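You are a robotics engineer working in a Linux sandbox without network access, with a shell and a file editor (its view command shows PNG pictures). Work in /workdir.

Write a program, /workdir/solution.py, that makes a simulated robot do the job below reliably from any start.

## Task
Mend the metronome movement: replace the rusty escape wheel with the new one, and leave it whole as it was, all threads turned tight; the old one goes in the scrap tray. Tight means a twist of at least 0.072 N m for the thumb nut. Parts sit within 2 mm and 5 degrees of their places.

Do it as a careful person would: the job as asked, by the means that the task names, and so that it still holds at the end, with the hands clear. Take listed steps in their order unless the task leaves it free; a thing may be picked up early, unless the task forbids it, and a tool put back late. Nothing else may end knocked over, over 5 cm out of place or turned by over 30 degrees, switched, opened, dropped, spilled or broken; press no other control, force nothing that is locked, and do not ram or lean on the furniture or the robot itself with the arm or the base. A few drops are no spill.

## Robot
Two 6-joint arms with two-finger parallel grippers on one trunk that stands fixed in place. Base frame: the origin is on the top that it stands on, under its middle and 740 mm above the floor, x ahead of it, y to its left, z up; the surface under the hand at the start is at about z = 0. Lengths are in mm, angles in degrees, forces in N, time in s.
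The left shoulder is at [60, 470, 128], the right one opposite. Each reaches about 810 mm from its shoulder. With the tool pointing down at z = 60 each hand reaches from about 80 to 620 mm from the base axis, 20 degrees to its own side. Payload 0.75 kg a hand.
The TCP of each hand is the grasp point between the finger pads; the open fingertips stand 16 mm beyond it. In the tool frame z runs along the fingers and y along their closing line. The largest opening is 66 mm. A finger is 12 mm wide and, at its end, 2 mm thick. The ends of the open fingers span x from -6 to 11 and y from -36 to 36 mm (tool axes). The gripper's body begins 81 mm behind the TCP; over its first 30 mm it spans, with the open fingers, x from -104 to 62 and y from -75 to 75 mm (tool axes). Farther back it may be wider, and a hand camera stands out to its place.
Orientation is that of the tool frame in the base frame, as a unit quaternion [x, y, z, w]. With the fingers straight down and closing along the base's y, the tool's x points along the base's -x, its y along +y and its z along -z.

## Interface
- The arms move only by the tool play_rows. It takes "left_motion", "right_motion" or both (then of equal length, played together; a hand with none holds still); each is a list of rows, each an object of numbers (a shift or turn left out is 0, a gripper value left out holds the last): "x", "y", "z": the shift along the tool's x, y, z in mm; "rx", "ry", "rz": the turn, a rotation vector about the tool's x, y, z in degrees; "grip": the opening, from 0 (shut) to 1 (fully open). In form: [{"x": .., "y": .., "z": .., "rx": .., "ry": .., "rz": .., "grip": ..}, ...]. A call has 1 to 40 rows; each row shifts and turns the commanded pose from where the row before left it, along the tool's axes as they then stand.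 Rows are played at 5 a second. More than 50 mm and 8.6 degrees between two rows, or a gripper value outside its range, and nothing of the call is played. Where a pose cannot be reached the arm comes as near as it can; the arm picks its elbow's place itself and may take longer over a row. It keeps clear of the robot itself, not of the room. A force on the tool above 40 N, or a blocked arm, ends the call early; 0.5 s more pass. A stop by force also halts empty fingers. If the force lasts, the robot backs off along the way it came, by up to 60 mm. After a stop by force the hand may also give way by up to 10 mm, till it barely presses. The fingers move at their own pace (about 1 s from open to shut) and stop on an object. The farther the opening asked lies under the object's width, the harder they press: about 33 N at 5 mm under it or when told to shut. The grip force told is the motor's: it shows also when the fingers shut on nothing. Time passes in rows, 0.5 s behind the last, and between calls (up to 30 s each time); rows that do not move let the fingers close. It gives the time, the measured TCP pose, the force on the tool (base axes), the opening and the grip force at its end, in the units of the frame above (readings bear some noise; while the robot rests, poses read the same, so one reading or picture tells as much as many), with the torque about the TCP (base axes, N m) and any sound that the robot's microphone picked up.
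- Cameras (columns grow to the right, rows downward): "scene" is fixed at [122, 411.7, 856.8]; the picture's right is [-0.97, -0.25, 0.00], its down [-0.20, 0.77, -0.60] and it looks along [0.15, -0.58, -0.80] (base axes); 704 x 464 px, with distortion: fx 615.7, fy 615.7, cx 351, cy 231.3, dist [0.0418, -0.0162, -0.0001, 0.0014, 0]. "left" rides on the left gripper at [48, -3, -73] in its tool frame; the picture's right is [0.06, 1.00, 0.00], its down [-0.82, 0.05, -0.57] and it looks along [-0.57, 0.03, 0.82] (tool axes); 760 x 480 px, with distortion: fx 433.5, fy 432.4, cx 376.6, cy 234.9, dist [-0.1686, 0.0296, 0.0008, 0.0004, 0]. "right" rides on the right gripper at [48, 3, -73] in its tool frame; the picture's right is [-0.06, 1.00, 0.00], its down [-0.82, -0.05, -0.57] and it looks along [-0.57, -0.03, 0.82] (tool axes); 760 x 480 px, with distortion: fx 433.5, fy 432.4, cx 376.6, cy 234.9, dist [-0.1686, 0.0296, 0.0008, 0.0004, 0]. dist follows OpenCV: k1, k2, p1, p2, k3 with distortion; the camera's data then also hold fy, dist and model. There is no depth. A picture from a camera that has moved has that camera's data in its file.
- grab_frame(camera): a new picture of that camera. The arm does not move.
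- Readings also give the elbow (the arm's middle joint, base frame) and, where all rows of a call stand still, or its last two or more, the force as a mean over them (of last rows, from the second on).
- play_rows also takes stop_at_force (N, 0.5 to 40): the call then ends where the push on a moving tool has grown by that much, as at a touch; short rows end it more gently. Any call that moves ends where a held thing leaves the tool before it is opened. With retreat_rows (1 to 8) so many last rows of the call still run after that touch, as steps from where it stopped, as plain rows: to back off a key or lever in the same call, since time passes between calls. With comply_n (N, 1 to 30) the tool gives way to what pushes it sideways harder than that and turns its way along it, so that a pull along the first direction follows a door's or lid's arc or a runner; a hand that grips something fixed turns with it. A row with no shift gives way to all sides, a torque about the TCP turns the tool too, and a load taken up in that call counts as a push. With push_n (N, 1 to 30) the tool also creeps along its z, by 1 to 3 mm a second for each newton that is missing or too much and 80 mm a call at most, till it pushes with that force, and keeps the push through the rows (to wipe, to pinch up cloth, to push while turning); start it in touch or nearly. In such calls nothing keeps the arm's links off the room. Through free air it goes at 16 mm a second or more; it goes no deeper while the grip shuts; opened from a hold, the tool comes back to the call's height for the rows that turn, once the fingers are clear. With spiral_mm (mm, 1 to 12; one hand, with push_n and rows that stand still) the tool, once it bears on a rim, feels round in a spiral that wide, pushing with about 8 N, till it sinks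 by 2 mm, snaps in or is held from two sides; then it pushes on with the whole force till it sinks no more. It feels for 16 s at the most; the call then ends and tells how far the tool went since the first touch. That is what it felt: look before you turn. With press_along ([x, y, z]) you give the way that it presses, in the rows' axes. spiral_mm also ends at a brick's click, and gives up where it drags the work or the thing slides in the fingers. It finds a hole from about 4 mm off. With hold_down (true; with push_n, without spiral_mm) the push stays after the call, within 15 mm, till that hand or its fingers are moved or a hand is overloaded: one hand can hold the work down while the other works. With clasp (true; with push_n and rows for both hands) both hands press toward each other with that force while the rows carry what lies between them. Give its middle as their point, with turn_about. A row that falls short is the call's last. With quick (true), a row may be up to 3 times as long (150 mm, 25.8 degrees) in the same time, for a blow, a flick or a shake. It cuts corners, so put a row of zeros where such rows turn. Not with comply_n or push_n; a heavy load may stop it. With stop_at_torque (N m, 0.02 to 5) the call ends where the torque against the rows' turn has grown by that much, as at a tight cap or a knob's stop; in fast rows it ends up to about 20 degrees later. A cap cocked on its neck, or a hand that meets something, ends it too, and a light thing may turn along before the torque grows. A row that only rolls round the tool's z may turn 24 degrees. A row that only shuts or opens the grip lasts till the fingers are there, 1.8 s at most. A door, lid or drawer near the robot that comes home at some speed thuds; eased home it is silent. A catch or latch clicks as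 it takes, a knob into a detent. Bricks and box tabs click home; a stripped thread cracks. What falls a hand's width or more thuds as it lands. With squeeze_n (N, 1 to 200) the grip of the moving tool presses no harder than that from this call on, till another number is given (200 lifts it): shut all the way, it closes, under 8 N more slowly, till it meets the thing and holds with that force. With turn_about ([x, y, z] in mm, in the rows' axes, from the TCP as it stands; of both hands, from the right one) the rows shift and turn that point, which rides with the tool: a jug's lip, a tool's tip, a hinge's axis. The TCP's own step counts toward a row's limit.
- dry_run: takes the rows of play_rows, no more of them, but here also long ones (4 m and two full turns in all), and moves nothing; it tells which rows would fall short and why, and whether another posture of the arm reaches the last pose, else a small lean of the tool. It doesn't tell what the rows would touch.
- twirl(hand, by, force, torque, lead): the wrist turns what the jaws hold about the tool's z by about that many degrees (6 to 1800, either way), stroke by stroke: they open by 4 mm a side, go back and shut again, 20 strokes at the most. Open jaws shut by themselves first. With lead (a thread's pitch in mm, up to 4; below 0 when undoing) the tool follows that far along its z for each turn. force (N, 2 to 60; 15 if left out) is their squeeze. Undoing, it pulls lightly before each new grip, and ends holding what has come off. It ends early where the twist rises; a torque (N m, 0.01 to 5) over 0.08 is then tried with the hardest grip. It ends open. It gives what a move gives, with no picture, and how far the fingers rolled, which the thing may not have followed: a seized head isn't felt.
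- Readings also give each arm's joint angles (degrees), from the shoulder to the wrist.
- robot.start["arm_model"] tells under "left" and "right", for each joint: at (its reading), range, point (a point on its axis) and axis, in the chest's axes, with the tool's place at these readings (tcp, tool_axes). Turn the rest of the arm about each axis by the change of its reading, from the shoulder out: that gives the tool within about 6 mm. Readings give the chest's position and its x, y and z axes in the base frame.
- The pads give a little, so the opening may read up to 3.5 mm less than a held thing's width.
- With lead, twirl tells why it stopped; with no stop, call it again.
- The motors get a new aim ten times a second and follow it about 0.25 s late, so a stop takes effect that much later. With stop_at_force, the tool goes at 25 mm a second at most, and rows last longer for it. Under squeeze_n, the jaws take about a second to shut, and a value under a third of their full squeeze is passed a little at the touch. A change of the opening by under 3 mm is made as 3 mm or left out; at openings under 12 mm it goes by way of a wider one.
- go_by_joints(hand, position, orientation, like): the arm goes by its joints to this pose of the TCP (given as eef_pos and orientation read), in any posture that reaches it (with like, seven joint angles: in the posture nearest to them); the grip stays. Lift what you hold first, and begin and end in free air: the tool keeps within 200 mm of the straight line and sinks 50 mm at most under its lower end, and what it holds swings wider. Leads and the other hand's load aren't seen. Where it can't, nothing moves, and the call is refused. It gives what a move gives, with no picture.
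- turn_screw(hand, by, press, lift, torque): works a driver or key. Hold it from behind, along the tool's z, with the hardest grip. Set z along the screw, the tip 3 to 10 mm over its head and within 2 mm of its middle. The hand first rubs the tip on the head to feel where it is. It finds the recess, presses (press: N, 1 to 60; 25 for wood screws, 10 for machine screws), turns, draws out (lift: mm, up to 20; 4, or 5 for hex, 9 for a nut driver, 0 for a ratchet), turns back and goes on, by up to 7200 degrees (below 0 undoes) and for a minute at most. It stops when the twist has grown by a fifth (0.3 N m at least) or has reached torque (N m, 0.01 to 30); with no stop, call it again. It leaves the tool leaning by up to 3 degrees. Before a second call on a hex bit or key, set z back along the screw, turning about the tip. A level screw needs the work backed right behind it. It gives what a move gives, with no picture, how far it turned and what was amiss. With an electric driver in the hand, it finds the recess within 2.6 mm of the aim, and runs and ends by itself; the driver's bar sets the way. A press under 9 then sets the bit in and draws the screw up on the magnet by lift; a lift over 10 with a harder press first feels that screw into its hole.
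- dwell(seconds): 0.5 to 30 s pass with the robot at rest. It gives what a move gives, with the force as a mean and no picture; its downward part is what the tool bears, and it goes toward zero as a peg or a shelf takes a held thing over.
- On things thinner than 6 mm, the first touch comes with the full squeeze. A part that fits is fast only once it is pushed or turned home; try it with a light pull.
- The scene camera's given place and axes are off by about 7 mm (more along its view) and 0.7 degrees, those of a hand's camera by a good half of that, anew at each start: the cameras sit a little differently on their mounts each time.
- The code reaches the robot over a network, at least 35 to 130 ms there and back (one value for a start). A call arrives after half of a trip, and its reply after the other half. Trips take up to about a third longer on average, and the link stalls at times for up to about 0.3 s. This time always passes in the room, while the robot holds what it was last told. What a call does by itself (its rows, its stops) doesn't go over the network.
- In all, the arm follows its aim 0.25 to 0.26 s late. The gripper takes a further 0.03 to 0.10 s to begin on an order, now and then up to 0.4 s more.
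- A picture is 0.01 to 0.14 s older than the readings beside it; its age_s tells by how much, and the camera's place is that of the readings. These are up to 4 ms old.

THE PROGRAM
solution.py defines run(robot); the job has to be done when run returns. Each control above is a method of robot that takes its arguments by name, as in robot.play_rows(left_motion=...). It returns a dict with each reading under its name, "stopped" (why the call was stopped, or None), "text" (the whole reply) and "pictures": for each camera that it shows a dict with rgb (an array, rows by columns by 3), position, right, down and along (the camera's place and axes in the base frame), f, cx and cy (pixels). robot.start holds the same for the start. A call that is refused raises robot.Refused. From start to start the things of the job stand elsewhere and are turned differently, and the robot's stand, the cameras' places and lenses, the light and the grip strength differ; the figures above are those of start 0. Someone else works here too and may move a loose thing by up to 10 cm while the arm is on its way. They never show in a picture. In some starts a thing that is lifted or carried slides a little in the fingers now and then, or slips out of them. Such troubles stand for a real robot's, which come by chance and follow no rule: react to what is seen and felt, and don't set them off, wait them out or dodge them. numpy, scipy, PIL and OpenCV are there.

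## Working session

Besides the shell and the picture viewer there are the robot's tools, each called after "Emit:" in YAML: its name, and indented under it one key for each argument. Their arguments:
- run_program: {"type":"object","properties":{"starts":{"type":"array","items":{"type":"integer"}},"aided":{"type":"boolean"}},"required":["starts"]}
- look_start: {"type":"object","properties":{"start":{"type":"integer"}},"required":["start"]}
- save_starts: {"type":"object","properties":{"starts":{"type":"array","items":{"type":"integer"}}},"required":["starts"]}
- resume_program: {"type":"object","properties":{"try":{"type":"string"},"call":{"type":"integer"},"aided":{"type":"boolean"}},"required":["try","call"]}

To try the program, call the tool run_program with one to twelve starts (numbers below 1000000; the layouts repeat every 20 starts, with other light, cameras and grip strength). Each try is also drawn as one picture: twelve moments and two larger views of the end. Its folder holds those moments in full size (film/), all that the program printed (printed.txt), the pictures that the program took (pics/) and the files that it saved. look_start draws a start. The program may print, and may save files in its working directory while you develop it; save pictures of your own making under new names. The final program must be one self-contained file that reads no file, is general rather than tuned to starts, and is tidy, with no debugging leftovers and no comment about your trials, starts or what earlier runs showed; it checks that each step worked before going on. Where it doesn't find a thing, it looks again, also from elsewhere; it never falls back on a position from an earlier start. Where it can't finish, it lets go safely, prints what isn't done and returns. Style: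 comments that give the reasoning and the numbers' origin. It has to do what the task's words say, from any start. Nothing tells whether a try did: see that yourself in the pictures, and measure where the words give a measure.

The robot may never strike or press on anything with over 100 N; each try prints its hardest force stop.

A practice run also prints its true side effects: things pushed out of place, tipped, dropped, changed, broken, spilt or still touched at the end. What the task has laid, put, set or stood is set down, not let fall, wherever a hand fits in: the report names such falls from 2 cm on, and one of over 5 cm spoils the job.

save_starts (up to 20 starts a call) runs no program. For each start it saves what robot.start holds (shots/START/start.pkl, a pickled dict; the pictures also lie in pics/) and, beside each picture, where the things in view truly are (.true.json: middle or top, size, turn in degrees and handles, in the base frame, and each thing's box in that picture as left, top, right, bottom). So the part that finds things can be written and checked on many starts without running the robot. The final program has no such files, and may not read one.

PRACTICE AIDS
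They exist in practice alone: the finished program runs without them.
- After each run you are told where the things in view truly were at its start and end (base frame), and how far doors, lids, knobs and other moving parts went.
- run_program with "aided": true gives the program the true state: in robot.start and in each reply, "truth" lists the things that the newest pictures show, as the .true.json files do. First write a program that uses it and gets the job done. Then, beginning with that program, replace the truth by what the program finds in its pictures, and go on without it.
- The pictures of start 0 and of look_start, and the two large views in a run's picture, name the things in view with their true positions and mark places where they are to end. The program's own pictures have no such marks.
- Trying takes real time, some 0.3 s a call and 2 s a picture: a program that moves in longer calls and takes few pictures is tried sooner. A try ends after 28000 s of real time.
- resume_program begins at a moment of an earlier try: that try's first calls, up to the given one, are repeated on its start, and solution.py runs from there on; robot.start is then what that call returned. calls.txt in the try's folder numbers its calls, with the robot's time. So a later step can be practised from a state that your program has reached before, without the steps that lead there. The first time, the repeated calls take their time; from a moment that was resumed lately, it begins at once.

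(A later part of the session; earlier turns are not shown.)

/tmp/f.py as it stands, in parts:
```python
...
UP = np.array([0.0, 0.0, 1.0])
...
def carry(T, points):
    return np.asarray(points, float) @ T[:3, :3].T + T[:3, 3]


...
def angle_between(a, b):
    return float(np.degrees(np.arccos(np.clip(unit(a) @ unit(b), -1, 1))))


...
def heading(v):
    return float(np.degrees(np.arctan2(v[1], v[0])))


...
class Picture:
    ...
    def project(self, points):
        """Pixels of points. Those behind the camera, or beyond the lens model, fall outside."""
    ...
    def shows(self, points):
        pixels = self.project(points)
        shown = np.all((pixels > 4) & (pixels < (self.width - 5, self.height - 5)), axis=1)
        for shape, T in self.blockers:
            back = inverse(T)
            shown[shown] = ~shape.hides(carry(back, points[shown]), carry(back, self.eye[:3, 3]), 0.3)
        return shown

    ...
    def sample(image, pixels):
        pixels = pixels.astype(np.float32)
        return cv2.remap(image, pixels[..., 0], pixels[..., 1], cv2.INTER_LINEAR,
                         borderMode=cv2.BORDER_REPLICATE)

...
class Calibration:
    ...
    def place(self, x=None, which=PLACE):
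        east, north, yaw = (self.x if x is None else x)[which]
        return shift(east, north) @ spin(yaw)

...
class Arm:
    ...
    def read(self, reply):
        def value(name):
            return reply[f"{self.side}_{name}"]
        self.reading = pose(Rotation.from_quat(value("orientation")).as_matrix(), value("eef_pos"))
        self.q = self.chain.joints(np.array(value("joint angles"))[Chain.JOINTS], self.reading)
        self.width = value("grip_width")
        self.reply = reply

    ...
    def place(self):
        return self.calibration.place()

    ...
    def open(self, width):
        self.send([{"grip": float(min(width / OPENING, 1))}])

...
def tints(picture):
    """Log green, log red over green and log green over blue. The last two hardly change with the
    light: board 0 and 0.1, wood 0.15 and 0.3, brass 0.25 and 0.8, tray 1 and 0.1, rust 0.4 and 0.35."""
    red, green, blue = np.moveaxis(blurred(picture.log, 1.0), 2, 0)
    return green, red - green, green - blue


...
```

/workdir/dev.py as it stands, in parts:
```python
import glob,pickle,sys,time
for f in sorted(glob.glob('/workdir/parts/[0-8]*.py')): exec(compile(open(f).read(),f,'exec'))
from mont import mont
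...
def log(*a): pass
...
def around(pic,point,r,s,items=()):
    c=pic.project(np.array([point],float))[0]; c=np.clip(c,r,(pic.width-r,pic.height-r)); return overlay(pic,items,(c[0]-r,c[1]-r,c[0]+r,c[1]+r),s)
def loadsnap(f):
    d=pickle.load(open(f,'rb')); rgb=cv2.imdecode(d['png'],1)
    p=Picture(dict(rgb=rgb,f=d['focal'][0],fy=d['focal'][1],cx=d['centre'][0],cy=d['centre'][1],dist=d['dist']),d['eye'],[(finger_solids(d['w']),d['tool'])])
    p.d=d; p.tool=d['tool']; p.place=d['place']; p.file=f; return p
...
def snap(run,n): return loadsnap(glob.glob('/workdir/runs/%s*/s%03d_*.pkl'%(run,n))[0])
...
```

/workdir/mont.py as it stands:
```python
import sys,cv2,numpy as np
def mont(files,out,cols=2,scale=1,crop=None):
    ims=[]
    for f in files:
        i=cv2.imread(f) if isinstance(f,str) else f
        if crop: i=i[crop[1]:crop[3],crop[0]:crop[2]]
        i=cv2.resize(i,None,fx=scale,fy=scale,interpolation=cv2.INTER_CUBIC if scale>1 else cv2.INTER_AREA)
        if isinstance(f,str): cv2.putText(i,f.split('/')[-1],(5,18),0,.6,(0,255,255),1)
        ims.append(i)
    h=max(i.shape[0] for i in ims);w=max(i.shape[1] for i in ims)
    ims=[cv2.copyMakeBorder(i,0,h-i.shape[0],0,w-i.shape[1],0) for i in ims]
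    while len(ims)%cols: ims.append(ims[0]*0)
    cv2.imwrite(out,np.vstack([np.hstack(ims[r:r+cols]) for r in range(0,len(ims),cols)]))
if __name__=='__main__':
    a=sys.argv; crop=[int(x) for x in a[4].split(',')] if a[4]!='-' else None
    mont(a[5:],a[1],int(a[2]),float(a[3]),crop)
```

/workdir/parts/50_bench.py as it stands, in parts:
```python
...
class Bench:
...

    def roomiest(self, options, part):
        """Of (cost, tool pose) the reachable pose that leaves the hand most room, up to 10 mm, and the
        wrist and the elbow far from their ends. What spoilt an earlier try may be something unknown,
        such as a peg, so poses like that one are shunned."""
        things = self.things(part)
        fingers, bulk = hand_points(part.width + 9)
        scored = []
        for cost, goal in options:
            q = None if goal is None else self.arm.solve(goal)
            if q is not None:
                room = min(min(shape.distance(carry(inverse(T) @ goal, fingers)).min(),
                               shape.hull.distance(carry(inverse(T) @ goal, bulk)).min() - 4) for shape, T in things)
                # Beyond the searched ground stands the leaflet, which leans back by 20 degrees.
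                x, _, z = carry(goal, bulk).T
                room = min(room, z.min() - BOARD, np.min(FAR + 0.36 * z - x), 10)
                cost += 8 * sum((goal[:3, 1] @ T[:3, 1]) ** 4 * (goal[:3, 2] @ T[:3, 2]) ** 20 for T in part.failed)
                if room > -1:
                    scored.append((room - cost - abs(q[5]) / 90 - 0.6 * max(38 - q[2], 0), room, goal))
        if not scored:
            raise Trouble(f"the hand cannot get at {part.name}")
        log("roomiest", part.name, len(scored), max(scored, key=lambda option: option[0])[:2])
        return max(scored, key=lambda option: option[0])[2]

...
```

Emit:
run_program:
  starts: [3,7,18,13,17,6,8,10,11]
  aided: true

```text
start 3: the program ran to its end; ended at 1743 s after 899 calls; force stops 0; side effects: none; picture: runs/036_start3/film.png
truly, at the start (base frame, mm): spring barrel middle [300.0, 40.0, 45.0], turned -90.0 degrees; centre wheel middle [294.0, 17.0, 45.0], turned -90.0 degrees; new wheel middle [237.0, -83.0, 25.0], turned -103.0 degrees; front plate middle [300.0, 20.0, 66.0], turned -90.0 degrees; thumb nut middle [279.0, 58.0, 66.0], turned -90.0 degrees; thumb nut middle [321.0, 58.0, 66.0], turned -90.0 degrees; thumb nut middle [281.0, -19.0, 66.0], turned -90.0 degrees; rusty escape wheel middle [304.0, 1.0, 45.0], turned -90.0 degrees; scrap tray top [380.0, -115.0, 17.0], turned -90.0 degrees; metronome case middle [388.0, -242.0, 58.0], turned 0.0 degrees; scrap tray middle [380.0, -115.0, 23.0], turned -90.0 degrees; movement frame middle [300.0, 20.0, 41.0], turned -90.0 degrees; metronome workboard middle [335.0, 20.0, 13.0], turned -90.0 degrees; metronome leaflet middle [611.0, -73.0, 133.0], turned -91.0 degrees
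truly, at the end (base frame, mm): spring barrel middle [300.0, 40.0, 45.0], turned -90.0 degrees; centre wheel middle [294.0, 16.0, 45.0], turned -90.0 degrees; new wheel middle [237.0, -83.0, 25.0], turned -103.0 degrees; front plate middle [331.0, -64.0, 31.0], turned -163.0 degrees; thumb nut middle [281.0, 116.0, 19.0], turned -50.0 degrees; thumb nut middle [208.0, 53.0, 20.0], turned -76.0 degrees; thumb nut middle [229.0, 92.0, 19.0], turned -55.0 degrees; rusty escape wheel middle [304.0, 1.0, 45.0], turned -88.0 degrees; scrap tray top [387.0, -130.0, 17.0], turned -84.0 degrees; metronome workboard middle [335.0, 20.0, 13.0], turned -90.0 degrees; movement frame middle [300.0, 20.0, 41.0], turned -90.0 degrees; metronome leaflet middle [611.0, -73.0, 133.0], turned -91.0 degrees; scrap tray middle [387.0, -130.0, 23.0], turned -84.0 degrees; metronome case middle [388.0, -242.0, 58.0], turned 0.0 degrees; white plug middle [295.0, 671.0, 6.0], turned 165.0 degrees; white plug middle [255.0, 671.0, 6.0], turned 121.0 degrees
Trying again: SLIP edge.
Trying again: SLIP over.
Trying again: SLIP hover.
Trying again: SLIP over.
Trying again: SLIP over.
Trying again: there is no room for the front plate.
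Trying again: there is no room for the front plate.
Trying again: there is no room for the front plate.
Trying again: there is no room for the front plate.
Trying again: there is no room for the front plate.
gave up there is no room for the front plate

start 7: the program ran to its end; ended at 1607 s after 714 calls; force stops 3, the hardest at 50 N; side effects: none; picture: runs/036_start7/film.png
truly, at the start (base frame, mm): spring barrel middle [300.0, 90.0, 45.0], turned -90.0 degrees; centre wheel middle [294.0, 67.0, 45.0], turned -90.0 degrees; new wheel middle [201.0, -51.0, 25.0], turned 117.0 degrees; front plate middle [300.0, 70.0, 66.0], turned -90.0 degrees; thumb nut middle [279.0, 108.0, 66.0], turned -90.0 degrees; thumb nut middle [321.0, 108.0, 66.0], turned -90.0 degrees; thumb nut middle [281.0, 31.0, 66.0], turned -90.0 degrees; rusty escape wheel middle [304.0, 51.0, 45.0], turned -90.0 degrees; scrap tray top [380.0, -65.0, 17.0], turned -90.0 degrees; scrap tray middle [380.0, -65.0, 23.0], turned -90.0 degrees; metronome case middle [387.0, -192.0, 58.0], turned 0.0 degrees; movement frame middle [300.0, 70.0, 41.0], turned -90.0 degrees; metronome workboard middle [335.0, 70.0, 13.0], turned -90.0 degrees; metronome leaflet middle [605.0, 94.0, 133.0], turned -90.0 degrees
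truly, at the end (base frame, mm): spring barrel middle [304.0, 86.0, 45.0], turned -91.0 degrees; centre wheel middle [298.0, 62.0, 45.0], turned -91.0 degrees; new wheel middle [202.0, -52.0, 25.0], turned 117.0 degrees; front plate middle [304.0, 65.0, 66.0], turned -91.0 degrees; thumb nut middle [284.0, 104.0, 66.0], turned -91.0 degrees; thumb nut middle [325.0, 103.0, 66.0], turned -178.0 degrees; thumb nut middle [284.0, 27.0, 66.0], turned -91.0 degrees; rusty escape wheel middle [307.0, 47.0, 45.0], turned -91.0 degrees; scrap tray top [381.0, -66.0, 17.0], turned -90.0 degrees; movement frame middle [304.0, 66.0, 41.0], turned -91.0 degrees; metronome workboard middle [336.0, 69.0, 13.0], turned -90.0 degrees; scrap tray middle [381.0, -66.0, 23.0], turned -90.0 degrees; metronome case middle [388.0, -193.0, 58.0], turned 0.0 degrees; metronome leaflet middle [605.0, 94.0, 133.0], turned -90.0 degrees; teal t-shirt middle [308.0, -581.0, 32.0], its own corners (two of the hem, then the upper outer ends) [[229.0, -585.0, 1.0], [301.0, -577.0, 1.0], [357.0, -679.0, 1.0], [253.0, -504.0, 1.0]], the middle of its top edge [392.0, -603.0, 5.0], 20% lying open
Trying again: SLIP hover.
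Trying again: something is in the hand's way.
Trying again: something is in the hand's way.
Trying again: SLIP board.
Trying again: SLIP over.
Trying again: SLIP edge.
Trying again: the hand cannot get at thumb nut 3.
Trying again: thumb nut 3 is not where it was.
Trying again: SLIP over.
Trying again: something is in the hand's way.
Trying again: stopped in row 1 (left hand): the force on the tool passed its limit at 49 N (the readings are from after the stop); the commanded pose is now the measured one.
Trying again: stopped in row 7 (left hand): the force on the tool passed its limit at 50 N (the readings are from after the stop); the commanded pose is now the measured one.
Trying again: stopped in row 8 (left hand): the force on the tool passed its limit at 47 N (the readings are from after the stop); the commanded pose is now the measured one.
Trying again: SLIP edge.
all recovered

start 18: the program ran to its end; ended at 1806 s after 814 calls; force stops 3, the hardest at 42 N; side effects: none; picture: runs/036_start18/film.png
truly, at the start (base frame, mm): spring barrel middle [300.0, -10.0, 45.0], turned -90.0 degrees; front plate middle [300.0, -30.0, 66.0], turned -90.0 degrees; thumb nut middle [321.0, 8.0, 66.0], turned -90.0 degrees; rusty escape wheel middle [304.0, -49.0, 45.0], turned -90.0 degrees; scrap tray top [380.0, -165.0, 17.0], turned -90.0 degrees; metronome case middle [387.0, -292.0, 58.0], turned 0.0 degrees; scrap tray middle [380.0, -165.0, 23.0], turned -90.0 degrees; movement frame middle [300.0, -30.0, 41.0], turned -90.0 degrees; metronome workboard middle [335.0, -30.0, 13.0], turned -90.0 degrees; metronome leaflet middle [607.0, -74.0, 133.0], turned -90.0 degrees
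truly, at the end (base frame, mm): spring barrel middle [310.0, 1.0, 45.0], turned -85.0 degrees; centre wheel middle [315.0, -96.0, 25.0], turned -148.0 degrees; front plate middle [416.0, -46.0, 21.0], turned -90.0 degrees; thumb nut middle [303.0, -128.0, 19.0], turned -141.0 degrees; thumb nut middle [223.0, -59.0, 19.0], turned -66.0 degrees; thumb nut middle [227.0, -103.0, 19.0], turned -111.0 degrees; rusty escape wheel middle [358.0, -165.0, 30.0], turned -109.0 degrees; scrap tray top [381.0, -166.0, 17.0], turned -89.0 degrees; scrap tray middle [381.0, -166.0, 23.0], turned -89.0 degrees; metronome case middle [388.0, -291.0, 58.0], turned 0.0 degrees; movement frame middle [312.0, -19.0, 41.0], turned -84.0 degrees; metronome workboard middle [336.0, -29.0, 13.0], turned -90.0 degrees; metronome leaflet middle [607.0, -74.0, 133.0], turned -90.0 degrees; white plug middle [295.0, 621.0, 6.0], turned 165.0 degrees; white plug middle [255.0, 621.0, 6.0], turned 121.0 degrees; green plug middle [225.0, 613.0, 7.0], turned 166.0 degrees
truly, parts that move: care kit box right side turns from 90 (shut) to 0 (open) degrees: 0 at the start, 0 to 0 on the way, 0 at the end; care kit box right front ear turns from 90 (shut) to 0 (open) degrees: -0 at the start, -0 to -0 on the way, -0 at the end
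Trying again: SLIP hover.
Trying again: the rusty wheel is not where it was.
Trying again: the fingers missed the rusty wheel.
Trying again: SLIP over.
Trying again: something is in the hand's way.
Trying again: something is in the hand's way.
Trying again: stopped in row 7 (right hand): the force on the tool passed its limit at 40 N (the readings are from after the stop); the commanded pose is now the measured one.
Trying again: SLIP edge.
Trying again: something is in the hand's way.
Trying again: stopped in row 3 (right hand): the force on the tool passed its limit at 42 N (the readings are from after the stop); the commanded pose is now the measured one.
Trying again: stopped in row 3 (right hand): the force on the tool passed its limit at 42 N (the readings are from after the stop); the commanded pose is now the measured one.
Trying again: SLIP over.
Trying again: SLIP over.
all recovered

start 13: the program ran to its end; ended at 1562 s after 716 calls; force stops 0; side effects: none; picture: runs/036_start13/film.png
truly, at the start (base frame, mm): spring barrel middle [300.0, 90.0, 45.0], turned -90.0 degrees; centre wheel middle [294.0, 67.0, 45.0], turned -90.0 degrees; new wheel middle [249.0, -49.0, 25.0], turned 103.0 degrees; front plate middle [300.0, 70.0, 66.0], turned -90.0 degrees; thumb nut middle [279.0, 108.0, 66.0], turned -90.0 degrees; thumb nut middle [321.0, 108.0, 66.0], turned -90.0 degrees; thumb nut middle [281.0, 31.0, 66.0], turned -90.0 degrees; rusty escape wheel middle [304.0, 51.0, 45.0], turned -90.0 degrees; scrap tray top [367.0, -69.0, 17.0], turned -174.0 degrees; movement frame middle [300.0, 70.0, 41.0], turned -90.0 degrees; metronome case middle [388.0, -192.0, 58.0], turned 0.0 degrees; metronome workboard middle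 [335.0, 70.0, 13.0], turned -90.0 degrees; scrap tray middle [367.0, -69.0, 23.0], turned -174.0 degrees; metronome leaflet middle [612.0, 156.0, 133.0], turned -88.0 degrees
truly, at the end (base frame, mm): spring barrel middle [301.0, 89.0, 45.0], turned -89.0 degrees; centre wheel middle [294.0, 70.0, 70.0], turned -94.0 degrees; new wheel middle [249.0, -49.0, 25.0], turned 103.0 degrees; front plate middle [365.0, 270.0, 21.0], turned -91.0 degrees; thumb nut middle [267.0, 166.0, 19.0], turned -56.0 degrees; thumb nut middle [223.0, 102.0, 19.0], turned -101.0 degrees; thumb nut middle [230.0, 143.0, 19.0], turned -54.0 degrees; rusty escape wheel middle [370.0, -74.0, 29.0], turned 64.0 degrees; scrap tray top [367.0, -69.0, 17.0], turned -174.0 degrees; scrap tray middle [367.0, -69.0, 23.0], turned -174.0 degrees; movement frame middle [301.0, 69.0, 41.0], turned -90.0 degrees; metronome workboard middle [335.0, 70.0, 13.0], turned -90.0 degrees; metronome case middle [388.0, -192.0, 58.0], turned 0.0 degrees; metronome leaflet middle [612.0, 156.0, 133.0], turned -88.0 degrees; teal t-shirt middle [308.0, -581.0, 32.0], its own corners (two of the hem, then the upper outer ends) [[229.0, -585.0, 1.0], [301.0, -577.0, 1.0], [358.0, -679.0, 1.0], [253.0, -504.0, 1.0]], the middle of its top edge [392.0, -603.0, 5.0], 20% lying open
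Trying again: SLIP hover.
Trying again: SLIP edge.
Trying again: the rusty wheel is not where it was.
Trying again: SLIP over.
Trying again: the hand cannot get at the rusty wheel.
Trying again: SLIP over.
Trying again: SLIP over.
all recovered

start 17: the program ran to its end; ended at 1967 s after 672 calls; force stops 1, the hardest at 40 N; side effects: clock board is still touched; picture: runs/036_start17/film.png
truly, at the start (base frame, mm): spring barrel middle [300.0, -10.0, 45.0], turned -90.0 degrees; centre wheel middle [294.0, -33.0, 45.0], turned -90.0 degrees; new wheel middle [243.0, -151.0, 25.0], turned -89.0 degrees; front plate middle [300.0, -30.0, 66.0], turned -90.0 degrees; thumb nut middle [279.0, 8.0, 66.0], turned -90.0 degrees; thumb nut middle [321.0, 8.0, 66.0], turned -90.0 degrees; thumb nut middle [281.0, -69.0, 66.0], turned -90.0 degrees; rusty escape wheel middle [304.0, -49.0, 45.0], turned -90.0 degrees; scrap tray top [362.0, -159.0, 17.0], turned 177.0 degrees; movement frame middle [300.0, -30.0, 41.0], turned -90.0 degrees; metronome workboard middle [335.0, -30.0, 13.0], turned -90.0 degrees; metronome case middle [388.0, -292.0, 58.0], turned 0.0 degrees; scrap tray middle [362.0, -159.0, 23.0], turned 177.0 degrees; metronome leaflet middle [612.0, -46.0, 133.0], turned -88.0 degrees
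truly, at the end (base frame, mm): spring barrel middle [299.0, -11.0, 45.0], turned -89.0 degrees; centre wheel middle [293.0, -35.0, 45.0], turned -89.0 degrees; new wheel middle [243.0, -151.0, 25.0], turned -89.0 degrees; front plate middle [299.0, -32.0, 66.0], turned -89.0 degrees; thumb nut middle [278.0, 7.0, 66.0], turned -31.0 degrees; thumb nut middle [320.0, 7.0, 66.0], turned -89.0 degrees; thumb nut middle [308.0, -124.0, 20.0], turned -56.0 degrees; rusty escape wheel middle [304.0, -50.0, 45.0], turned -89.0 degrees; scrap tray top [389.0, -168.0, 17.0], turned -180.0 degrees; movement frame middle [299.0, -31.0, 41.0], turned -89.0 degrees; metronome workboard middle [335.0, -30.0, 13.0], turned -90.0 degrees; scrap tray middle [389.0, -168.0, 23.0], turned -180.0 degrees; metronome case middle [388.0, -292.0, 58.0], turned 0.0 degrees; metronome leaflet middle [612.0, -46.0, 133.0], turned -88.0 degrees
Trying again: SLIP over.
Trying again: thumb nut 1 is not where it was.
Trying again: something is in the hand's way.
Trying again: a move fell short.
Trying again: something is in the hand's way.
Trying again: something is in the hand's way.
gave up stopped in row 3 (right hand): the force on the tool passed its limit at 40 N (the readings are from after the stop); the commanded pose is now the measured one

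start 6: the program ran to its end; ended at 999 s after 460 calls; force stops 0; side effects: none; picture: runs/036_start6/film.png
truly, at the start (base frame, mm): spring barrel middle [300.0, 90.0, 45.0], turned -90.0 degrees; centre wheel middle [294.0, 67.0, 45.0], turned -90.0 degrees; new wheel middle [173.0, -85.0, 8.0], turned -16.0 degrees; front plate middle [300.0, 70.0, 66.0], turned -90.0 degrees; thumb nut middle [279.0, 108.0, 66.0], turned -90.0 degrees; thumb nut middle [321.0, 108.0, 66.0], turned -90.0 degrees; thumb nut middle [281.0, 31.0, 66.0], turned -90.0 degrees; rusty escape wheel middle [304.0, 51.0, 45.0], turned -90.0 degrees; scrap tray top [380.0, -65.0, 17.0], turned -90.0 degrees; metronome case middle [388.0, -192.0, 58.0], turned 0.0 degrees; scrap tray middle [380.0, -65.0, 23.0], turned -90.0 degrees; movement frame middle [300.0, 70.0, 41.0], turned -90.0 degrees; metronome workboard middle [335.0, 70.0, 13.0], turned -90.0 degrees; metronome leaflet middle [607.0, 10.0, 133.0], turned -93.0 degrees
truly, at the end (base frame, mm): spring barrel middle [300.0, 90.0, 45.0], turned -90.0 degrees; centre wheel middle [294.0, 66.0, 45.0], turned -90.0 degrees; new wheel middle [172.0, -87.0, 8.0], turned -41.0 degrees; front plate middle [359.0, 274.0, 21.0], turned -91.0 degrees; thumb nut middle [280.0, 168.0, 19.0], turned -62.0 degrees; thumb nut middle [225.0, 99.0, 19.0], turned -61.0 degrees; thumb nut middle [224.0, 142.0, 19.0], turned -58.0 degrees; rusty escape wheel middle [383.0, -60.0, 25.0], turned -164.0 degrees; scrap tray top [380.0, -65.0, 17.0], turned -90.0 degrees; scrap tray middle [380.0, -65.0, 23.0], turned -90.0 degrees; movement frame middle [300.0, 70.0, 41.0], turned -90.0 degrees; metronome workboard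 middle [335.0, 70.0, 13.0], turned -90.0 degrees; metronome case middle [388.0, -192.0, 58.0], turned 0.0 degrees; metronome leaflet middle [607.0, 10.0, 133.0], turned -93.0 degrees; teal t-shirt middle [308.0, -581.0, 32.0], its own corners (two of the hem, then the upper outer ends) [[229.0, -585.0, 1.0], [301.0, -577.0, 1.0], [358.0, -679.0, 1.0], [253.0, -504.0, 1.0]], the middle of its top edge [392.0, -603.0, 5.0], 20% lying open
Trying again: SLIP hover.
Trying again: SLIP over.
Trying again: SLIP over.
Trying again: SLIP over.
Trying again: a place is out of reach.
all recovered

start 8: the program ran to its end; ended at 2366 s after 910 calls; force stops 0; side effects: none; picture: runs/036_start8/film.png
truly, at the start (base frame, mm): spring barrel middle [300.0, 40.0, 45.0], turned -90.0 degrees; centre wheel middle [294.0, 17.0, 45.0], turned -90.0 degrees; new wheel middle [203.0, -86.0, 25.0], turned -29.0 degrees; front plate middle [300.0, 20.0, 66.0], turned -90.0 degrees; thumb nut middle [279.0, 58.0, 66.0], turned -90.0 degrees; thumb nut middle [321.0, 58.0, 66.0], turned -90.0 degrees; thumb nut middle [281.0, -19.0, 66.0], turned -90.0 degrees; rusty escape wheel middle [304.0, 1.0, 45.0], turned -90.0 degrees; scrap tray top [380.0, -115.0, 17.0], turned -90.0 degrees; metronome case middle [387.0, -242.0, 58.0], turned 0.0 degrees; scrap tray middle [380.0, -115.0, 23.0], turned -90.0 degrees; movement frame middle [300.0, 20.0, 41.0], turned -90.0 degrees; metronome workboard middle [335.0, 20.0, 13.0], turned -90.0 degrees; metronome leaflet middle [622.0, 27.0, 133.0], turned -90.0 degrees
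truly, at the end (base frame, mm): spring barrel middle [300.0, 40.0, 45.0], turned -90.0 degrees; centre wheel middle [294.0, 16.0, 45.0], turned -90.0 degrees; new wheel middle [203.0, -86.0, 25.0], turned -29.0 degrees; front plate middle [300.0, 19.0, 66.0], turned -90.0 degrees; thumb nut middle [279.0, 58.0, 66.0], turned -90.0 degrees; thumb nut middle [321.0, 58.0, 66.0], turned 72.0 degrees; thumb nut middle [281.0, -19.0, 66.0], turned -90.0 degrees; rusty escape wheel middle [304.0, 1.0, 45.0], turned -90.0 degrees; scrap tray top [380.0, -115.0, 17.0], turned -90.0 degrees; movement frame middle [300.0, 20.0, 41.0], turned -90.0 degrees; metronome workboard middle [335.0, 20.0, 13.0], turned -90.0 degrees; scrap tray middle [380.0, -115.0, 23.0], turned -90.0 degrees; metronome case middle [388.0, -242.0, 58.0], turned 0.0 degrees; metronome leaflet middle [622.0, 27.0, 133.0], turned -90.0 degrees; teal t-shirt middle [308.0, -631.0, 32.0], its own corners (two of the hem, then the upper outer ends) [[229.0, -635.0, 1.0], [301.0, -627.0, 1.0], [357.0, -729.0, 1.0], [253.0, -554.0, 1.0]], the middle of its top edge [392.0, -653.0, 5.0], 20% lying open
Trying again: SLIP edge.
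Trying again: SLIP hover.
Trying again: SLIP edge.
Trying again: SLIP over.
Trying again: SLIP board.
Trying again: SLIP over.
Trying again: thumb nut 3 is not to be found.
all recovered

start 10: the program ran to its end; ended at 1473 s after 642 calls; force stops 1, the hardest at 43 N; side effects: none; picture: runs/036_start10/film.png
truly, at the start (base frame, mm): spring barrel middle [300.0, 40.0, 45.0], turned -90.0 degrees; centre wheel middle [294.0, 17.0, 45.0], turned -90.0 degrees; new wheel middle [241.0, -146.0, 25.0], turned -86.0 degrees; front plate middle [300.0, 20.0, 66.0], turned -90.0 degrees; thumb nut middle [279.0, 58.0, 66.0], turned -90.0 degrees; thumb nut middle [321.0, 58.0, 66.0], turned -90.0 degrees; thumb nut middle [281.0, -19.0, 66.0], turned -90.0 degrees; rusty escape wheel middle [304.0, 1.0, 45.0], turned -90.0 degrees; scrap tray top [405.0, 55.0, 17.0], turned -96.0 degrees; metronome case middle [388.0, -242.0, 58.0], turned 0.0 degrees; movement frame middle [300.0, 20.0, 41.0], turned -90.0 degrees; scrap tray middle [405.0, 55.0, 23.0], turned -96.0 degrees; metronome workboard middle [335.0, 20.0, 13.0], turned -90.0 degrees; metronome leaflet middle [604.0, 59.0, 133.0], turned -92.0 degrees
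truly, at the end (base frame, mm): spring barrel middle [300.0, 39.0, 45.0], turned -90.0 degrees; centre wheel middle [294.0, 16.0, 45.0], turned -90.0 degrees; new wheel middle [241.0, -146.0, 25.0], turned -86.0 degrees; front plate middle [367.0, 225.0, 21.0], turned -90.0 degrees; thumb nut middle [266.0, 119.0, 19.0], turned -82.0 degrees; thumb nut middle [217.0, 52.0, 19.0], turned -35.0 degrees; thumb nut middle [228.0, 98.0, 19.0], turned -47.0 degrees; rusty escape wheel middle [404.0, 55.0, 29.0], turned 136.0 degrees; scrap tray top [405.0, 55.0, 17.0], turned -96.0 degrees; movement frame middle [301.0, 19.0, 41.0], turned -90.0 degrees; scrap tray middle [405.0, 55.0, 23.0], turned -96.0 degrees; metronome workboard middle [335.0, 20.0, 13.0], turned -90.0 degrees; metronome leaflet middle [604.0, 59.0, 133.0], turned -92.0 degrees; metronome case middle [388.0, -242.0, 58.0], turned 0.0 degrees; white plug middle [295.0, 671.0, 6.0], turned 165.0 degrees
Trying again: SLIP hover.
Trying again: SLIP over.
Trying again: something is in the hand's way.
Trying again: SLIP over.
Trying again: stopped in row 6 (right hand): the force on the tool passed its limit at 43 N (the readings are from after the stop); the commanded pose is now the measured one.
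Trying again: SLIP edge.
Trying again: SLIP over.
Trying again: stopped in row 4 (right hand): the held thing left the tool; the commanded pose is now the measured one.
all recovered

start 11: the program ran to its end; ended at 1438 s after 685 calls; force stops 0; side effects: none; picture: runs/036_start11/film.png
truly, at the start (base frame, mm): spring barrel middle [300.0, 40.0, 45.0], turned -90.0 degrees; centre wheel middle [294.0, 17.0, 45.0], turned -90.0 degrees; new wheel middle [283.0, -69.0, 25.0], turned 100.0 degrees; front plate middle [300.0, 20.0, 66.0], turned -90.0 degrees; thumb nut middle [279.0, 58.0, 66.0], turned -90.0 degrees; thumb nut middle [321.0, 58.0, 66.0], turned -90.0 degrees; thumb nut middle [281.0, -19.0, 66.0], turned -90.0 degrees; rusty escape wheel middle [304.0, 1.0, 45.0], turned -90.0 degrees; scrap tray top [380.0, -115.0, 17.0], turned -90.0 degrees; metronome case middle [388.0, -242.0, 58.0], turned 0.0 degrees; scrap tray middle [380.0, -115.0, 23.0], turned -90.0 degrees; movement frame middle [300.0, 20.0, 41.0], turned -90.0 degrees; metronome workboard middle [335.0, 20.0, 13.0], turned -90.0 degrees; metronome leaflet middle [599.0, 35.0, 133.0], turned -90.0 degrees
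truly, at the end (base frame, mm): spring barrel middle [300.0, 40.0, 45.0], turned -89.0 degrees; centre wheel middle [294.0, 16.0, 45.0], turned -90.0 degrees; new wheel middle [283.0, -69.0, 25.0], turned 100.0 degrees; front plate middle [300.0, 19.0, 66.0], turned -90.0 degrees; thumb nut middle [280.0, 117.0, 19.0], turned -45.0 degrees; thumb nut middle [223.0, 46.0, 19.0], turned -93.0 degrees; thumb nut middle [222.0, 98.0, 19.0], turned -48.0 degrees; rusty escape wheel middle [304.0, 1.0, 45.0], turned -82.0 degrees; scrap tray top [380.0, -115.0, 17.0], turned -90.0 degrees; movement frame middle [300.0, 20.0, 41.0], turned -90.0 degrees; metronome workboard middle [335.0, 20.0, 13.0], turned -90.0 degrees; scrap tray middle [380.0, -115.0, 23.0], turned -90.0 degrees; metronome case middle [388.0, -242.0, 58.0], turned 0.0 degrees; metronome leaflet middle [599.0, 35.0, 133.0], turned -90.0 degrees; teal t-shirt middle [308.0, -631.0, 32.0], its own corners (two of the hem, then the upper outer ends) [[229.0, -635.0, 1.0], [301.0, -627.0, 1.0], [358.0, -729.0, 1.0], [253.0, -554.0, 1.0]], the middle of its top edge [392.0, -653.0, 5.0], 20% lying open
Trying again: SLIP over.
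Trying again: SLIP over.
Trying again: SLIP hover.
Trying again: SLIP over.
Trying again: SLIP edge.
Trying again: SLIP edge.
all recovered
```

```bash
cd /workdir && cat > pk <<'E'
#!/usr/bin/env python3
# picks that went wrong: ./pk RUNDIR
import sys,re
sys.path.insert(0,'/workdir')
from dev import *
run=sys.argv[1]; L=open(f'/workdir/runs/{run}/log.txt').read().split('\n')
n=None;tr=None;last=None;room=None
for i,l in enumerate(L):
    m=re.match(r'snap (\d+) (\w+)',l)
    if m: n=int(m[1]); tag=m[2]
    if l.startswith('TRUTH True'): tr=l[11:]
    if l.startswith('roomiest'): room=re.sub(r'np.float64|(?<=\.\d)\d+','',l.split(' (',1)[1])
    if l.startswith('play'): last=l
    if l.startswith('SLIP'): print('--',l[:30])
    if l.startswith('TROUBLE') and 'SLIP' not in l:
        p=snap(run,n); T=p.tool; z=-T[:3,2]
        print(n,tag,p.d['side'],l[8:45],'| tool',T[:3,3].round(0),'lean %.0f to %.0f'%(angle_between(z,UP),heading(z)),'cam %.0f'%heading(T[:3,0]),'room',room,'| end',re.search(r'pos (\[.*?\])',last)[1],'|',re.sub(r'\(\[(27[89]|32[01]|28[0-4]|325), -?[0-9]+, 66\], 0, -?\d+\),? ?','',tr.replace('.0','')) if tr else '')
E
chmod +x pk; for s in 7 17 18 10 13; do echo == $s; ./pk 036_start$s; done
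```

```text
== 7
-- SLIP thumb nut 3 at [18.91 37.
43 pick left something is in the hand's way | tool [297.  98.  83.] lean 36 to -162 cam 18 room (-1.3), (-0.6)) | end [299.03  96.6   81.9 ] | [([314, 101, 67], 90, -73), ]
50 pick left something is in the hand's way | tool [297.  97.  82.] lean 36 to -162 cam 18 room (-9.4), (-0.6)) | end [298.94  96.12  80.15] | [([315, 101, 67], 90, -73), ]
-- SLIP thumb nut 3 at [-78.23 -2
-- SLIP thumb nut 3 at [20.65 53.
-- SLIP thumb nut 3 at [33.21 10.
95 tour left the hand cannot get at thumb nut 3 | tool [172. 228. 202.] lean 1 to 120 cam 115 room (0.4), (3.8)) | end [171.7  227.98 202.07] | [([353, 96, 20], 90, 93), ]
101 pick left thumb nut 3 is not where it was | tool [366.  98.  59.] lean 24 to 3 cam 3 room (-21.8), (-0.3)) | end [365.67  97.52  59.47] | [([353, 96, 20], 90, 93), ]
-- SLIP thumb nut 3 at [10.31 59.
133 pick left something is in the hand's way | tool [314. 123.  67.] lean 1 to 119 cam 75 room (0.9), (3.4)) | end [315.22 122.87  66.09] | [([314, 126, 37], 0, 115), ]
133 pick left stopped in row 1 (left hand): the for | tool [314. 123.  67.] lean 1 to 119 cam 75 room (0.9), (3.4)) | end [312.5  123.66  66.8 ] | [([314, 126, 37], 0, 115), ]
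138 pick left stopped in row 7 (left hand): the for | tool [318. 124.  76.] lean 1 to 122 cam 149 room (-2.5), (-0.2)) | end [317.92 124.88  76.41] | [([315, 125, 37], 0, 114), ]
143 pick left stopped in row 8 (left hand): the for | tool [320. 125.  76.] lean 1 to 128 cam -165 room (-5.3), (-0.0)) | end [320.41 125.47  76.45] | [([315, 125, 37], 0, 114), ]
-- SLIP thumb nut 3 at [-44.07  1
== 17
-- SLIP thumb nut 1 at [-12.44 -4
50 pick right thumb nut 1 is not where it was | tool [286. -45.  77.] lean 31 to 95 cam -91 room (-1.1), (-0.9)) | end [286.39 -45.3   77.13] | [([304, -124, 20], 50, -52)]
164 pick right something is in the hand's way | tool [ 305. -116.   49.] lean 9 to 90 cam -96 room (-8.6), (1.2)) | end [ 306.18 -115.21   47.74] | [([304, -124, 20], 50, -52)]
164 pick right a move fell short | tool [ 305. -116.   49.] lean 9 to 90 cam -96 room (-8.6), (1.2)) | end [ 306.78 -115.58   48.57] | [([304, -124, 20], 50, -52)]
180 pick right something is in the hand's way | tool [ 307. -107.   46.] lean 9 to 84 cam -102 room (-17.5), (-0.0)) | end [ 305.29 -116.18   29.43] | [([304, -124, 20], 50, -52)]
253 pick right something is in the hand's way | tool [ 306. -123.   30.] lean 12 to -88 cam -92 room (-18.9), (1.0)) | end [ 307.7  -119.68   30.29] | [([305, -125, 20], 50, -46)]
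260 pick right stopped in row 3 (right hand): the fo | tool [ 299. -117.   47.] lean 20 to 161 cam -110 room (-21.6), (4.7)) | end [ 299.15 -117.24   32.99] | [([308, -124, 20], 50, -56)]
== 18
-- SLIP the rusty wheel at [  6.1
119 pick right the rusty wheel is not where it was | tool [383. -45.  69.] lean 10 to 70 cam -111 room (-4.1), (4.6)) | end [383.42 -44.95  68.61] | [([383, -53, 22], 74, -59)]
124 pick right the fingers missed the rusty wheel | tool [380. -42.  47.] lean 26 to 107 cam -123 room (-11.8), (7.5)) | end [379.47 -44.26  38.53] | [([383, -53, 22], 74, -59)]
-- SLIP the rusty wheel at [-17.9
137 pick right something is in the hand's way | tool [258. -56.  60.] lean 36 to -157 cam 23 room (-2.6), (-0.7)) | end [258.7  -52.43  52.01] | [([284, -50, 41], 67, 63)]
142 pick right something is in the hand's way | tool [271. -52.  69.] lean 21 to -151 cam -152 room (-9.1), (-0.5)) | end [271.4  -49.97  59.12] | [([288, -51, 41], 67, 67)]
146 pick right stopped in row 7 (right hand): the fo | tool [268. -72.  83.] lean 36 to -142 cam -142 room (-6.4), (3.6)) | end [282.22 -60.38  74.11] | [([290, -52, 41], 67, 76)]
-- SLIP the rusty wheel at [43.99
159 pick right something is in the hand's way | tool [333.  20.  65.] lean 26 to 138 cam 89 room (-19.6), (-0.9)) | end [333.49  18.49  55.13] | [([346, 9, 39], 67, -38)]
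164 pick right stopped in row 3 (right hand): the fo | tool [345.  18.  85.] lean 2 to -112 cam -77 room (-13.1), (-0.7)) | end [344.91  18.12  84.97] | [([347, 9, 39], 67, -38)]
169 pick right stopped in row 3 (right hand): the fo | tool [346.  18.  85.] lean 2 to -113 cam -78 room (-21.0), (-0.8)) | end [346.22  19.27  84.91] | [([347, 10, 39], 67, -38)]
-- SLIP the rusty wheel at [ 11.2
-- SLIP the rusty wheel at [-15.7
== 10
-- SLIP the rusty wheel at [  3.4
-- SLIP the rusty wheel at [-22.3
98 pick left something is in the hand's way | tool [245.  35.  46.] lean 13 to -21 cam 24 room (-14.5), (-0.6)) | end [244.31  34.94  38.16] | [([226, 33, 21], 66, -70)]
-- SLIP the rusty wheel at [ -3.9
121 pick right stopped in row 6 (right hand): the fo | tool [ 318. -123.   65.] lean 36 to -64 cam 118 room (8.4), 10) | end [ 326.7  -120.13   64.86] | [([287, -85, 21], 67, 45)]
-- SLIP the rusty wheel at [-37.2
-- SLIP the rusty wheel at [ -2.3
143 held right stopped in row 4 (right hand): the he | tool [303. -28.  55.] lean 30 to -124 cam -124 room (2.2), (3.5)) | end [302.2 -31.1  97.5] | [([300, -14, 41], 67, -34)]
== 13
-- SLIP the rusty wheel at [  7.0
-- SLIP the rusty wheel at [-24.7
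130 pick left the rusty wheel is not where it was | tool [228. 109.  61.] lean 37 to 152 cam 152 room (-1.5), (-0.5)) | end [228.22 109.03  60.75] | [([239, 98, 26], 103, -85)]
-- SLIP the rusty wheel at [21.1 
144 examine left the hand cannot get at the rusty whee | tool [363.  85. 137.] lean 1 to 116 cam 86 room (-9.6), (-0.6)) | end [363.47  85.25 137.03] | [([356, 59, 25], 180, 97)]
-- SLIP the rusty wheel at [-6.76
-- SLIP the rusty wheel at [  0.6
```

```bash
cd /workdir && grep -E "^(snap [0-9]+ (pick|held)|SLIP|TRUTH True)" runs/036_start13/log.txt | sed -n '/SLIP/,$p' | tr '\n' ';' | sed -E 's/the rusty wheel at//g; s/snap //g; s/TRUTH True//g; s/\.0//g; s/ +/ /g'; echo; for f in $(grep -l "TROUBLE.*left the tool" runs/0{27,28,29,3}*/log.txt); do grep -B400 "TROUBLE.*left the tool" $f | grep -E "^(STEP|play.*left the tool)" | grep -B1 "^play" | cut -c1-75 | tr '\n' ' ' | sed -E 's/ +/ /g; s/--//g'; echo "<$f"; done
```

```text
SLIP [ 76 -18.39 73.41]; [([387, 46, 21], 67, -151)];80 pick;81 pick;82 held;SLIP [-24.77 -15. 81.27]; [([239, 98, 26], 103, -85)]; [([239, 98, 26], 103, -85)];130 pick; [([239, 98, 26], 103, -85)];134 pick;135 pick;136 held;SLIP [21.1 -2.15 77.29]; [([356, 59, 25], 180, 97)]; [([356, 59, 25], 180, 97)];148 pick;149 pick;150 held;SLIP [-6.76 -92 92.59]; [([242, 79, 21], 67, -88)];159 pick;160 pick;161 held;SLIP [ 0.6 -21.79 82.27]; [([297, 45, 41], 67, 3)]; [([297, 45, 41], 67, 3)];167 pick;168 pick;169 held; [([367, -69, 23], 0, -174)]; [([367, -69, 23], 0, -174)];
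STEP scrap 1 t 621.5 play left 10 t 673.5 pos [238.21 115.84 200.01] w 0.0 ['heard: thud', 'stop <runs/027_start4/log.txt
STEP set_aside thumb nut 2 1 t 299.7 play right 17 t 426.7 pos [298.82 -4.04 82.81] w 0.0 ['stopped in row 12 <runs/028_start20/log.txt
STEP refit thumb nut 3 1 t 1428.1 play left 40 t 1655.3 pos [339.16 62.12 77.96] w 0.0 ['stopped in row 4 ( <runs/028_start30/log.txt
STEP set_aside the front plate 1 t 586.8 play left 8 t 617.7 pos [385.83 283.14 45.87] w 0.0 ['stopped in row 6 (le <runs/029_start21/log.txt
STEP dropping thumb nut 3 1 t 395.9 play left 7 t 420.4 pos [228. 134.6 101.52] w 0.0 ['stopped in row 6 (le <runs/030_start2/log.txt
STEP dropping thumb nut 3 2 t 660.3 play left 24 t 703.7 pos [286.15 136.21 88.88] w 0.0 ['stopped in row 9 (l <runs/032_start2/log.txt
STEP set_aside thumb nut 3 1 t 207.2 play right 8 t 404.1 pos [224.15 -54.44 101.66] el 84.656 w 0.0 ['stopped i <runs/035_start18/log.txt
STEP scrap 1 t 1336.6 play right 6 t 1338.6 pos [302.2 -31.1 97.5] el 101.178 w 0.0 ['stops so f <runs/036_start10/log.txt
```

```bash
cd /workdir && cat > v.py <<'E'
from dev import *
ims=[]
for run,n in (('036_start13',165),('036_start13',167),('036_start13',169),('036_start13',170),('036_start18',135),('036_start18',137),('036_start18',142),('036_start18',146)):
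    p=snap(run,n); ims.append(around(p,carry(p.place,(0,-15,45)),150,1.1))
mont(ims,'v.png',4,1)
E
python v.py
```

```text
(no output)
```

View /workdir/v.png

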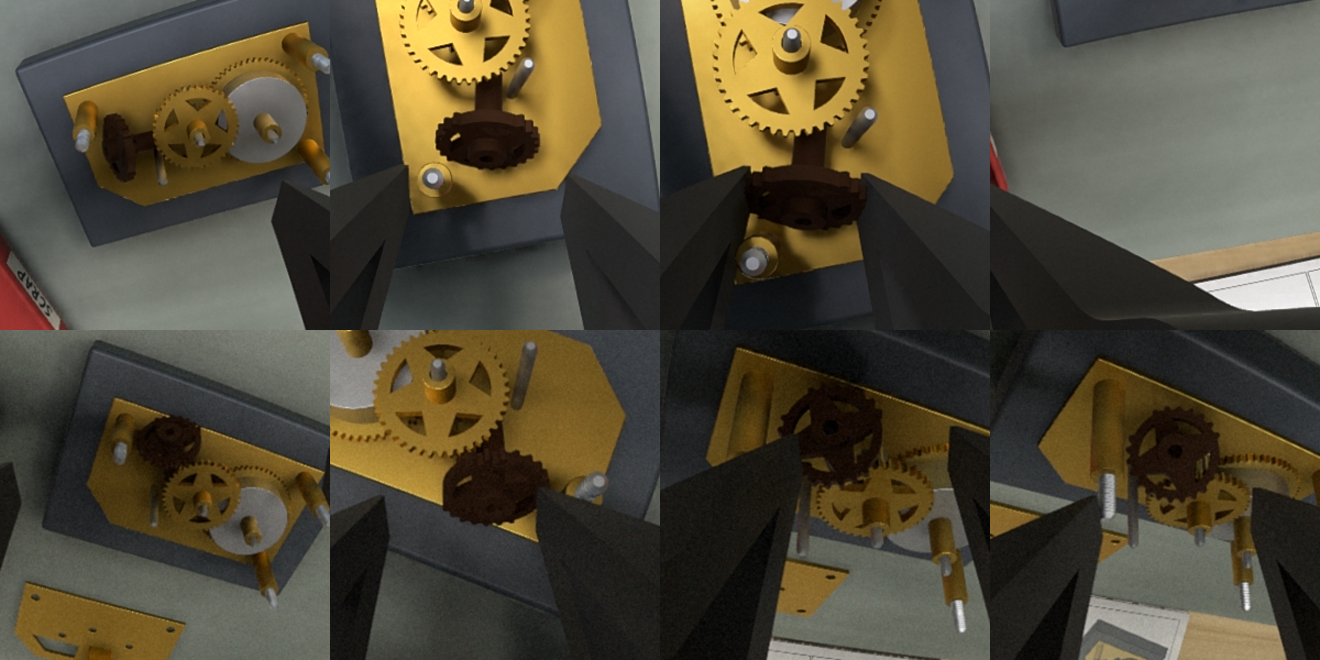

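```bash
cd /workdir && cat > v2.py <<'E'
from dev import *
import random
def wood(picture):
    light, redness, yellowness = tints(picture)
    return (redness > 0.35) & (yellowness > 0.2) & (redness>yellowness) & (redness<yellowness+0.55)
# tints of the case and of the tray over runs
for run in sorted(glob.glob('runs/03[34]_*')):
    L=open(run+'/log.txt').read()
    import re
    m=re.search(r'snap (\d+) examine\nexamined the scrap tray',L)
    p=loadsnap(glob.glob(f'{run}/s{int(m[1]):03d}_*')[0])
    y0=p.place[1,3]; t=np.dstack(tints(p))
    def at(pts):
        pts=np.array(pts,float); pts=pts[p.shows(pts)]
        if len(pts)<3: return '-'
        v=p.sample(t,p.project(pts)[None])[0]; return ' '.join('%.2f..%.2f'%tuple(np.percentile(v[:,k],[15,85])) for k in (1,2))
    dx=p.place[0,3]-300
    print(run[5:],'case',at([(x+dx,y0-262+y,50) for x in range(320,420,5) for y in range(-10,30,5)]),'| table',at([(x+dx,y0+y,0) for x in list(range(120,170,10))+[495,500] for y in range(-300,100,10)]))
E
python v2.py
```

```text
033_start22 case 0.56..0.61 0.35..0.47 | table 0.13..0.19 0.28..0.34
033_start25 case 0.56..0.60 0.34..0.46 | table 0.11..0.16 0.24..0.29
033_start33 case 0.55..0.62 0.35..0.48 | table 0.12..0.18 0.27..0.33
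033_start35 case 0.54..0.59 0.33..0.43 | table 0.15..0.16 0.28..0.29
033_start39 case 0.57..0.62 0.35..0.47 | table 0.13..0.18 0.28..0.33
033_start41 case 0.56..0.65 0.32..0.48 | table 0.18..0.21 0.28..0.33
034_start23 case 0.55..0.61 0.34..0.47 | table 0.14..0.16 0.30..0.33
034_start27 case 0.62..0.70 0.41..0.55 | table 0.20..0.25 0.33..0.39
034_start28 case 0.56..0.63 0.34..0.49 | table 0.17..0.18 0.35..0.36
034_start32 case 0.51..0.57 0.31..0.44 | table 0.10..0.12 0.25..0.27
034_start34 case 0.58..0.64 0.36..0.49 | table 0.18..0.20 0.32..0.35
034_start36 case 0.51..0.58 0.31..0.43 | table 0.12..0.16 0.24..0.28
034_start38 case 0.63..0.68 0.36..0.45 | table 0.17..0.26 0.26..0.36
034_start40 case 0.61..0.65 0.35..0.44 | table 0.21..0.22 0.33..0.35
034_start46 case 0.58..0.64 0.38..0.52 | table 0.15..0.19 0.27..0.33
034_start49 case 0.55..0.64 0.35..0.50 | table 0.14..0.20 0.29..0.34
034_start51 case 0.58..0.66 0.35..0.49 | table 0.16..0.19 0.30..0.32
034_start57 case 0.58..0.65 0.34..0.44 | table 0.16..0.20 0.29..0.34
```

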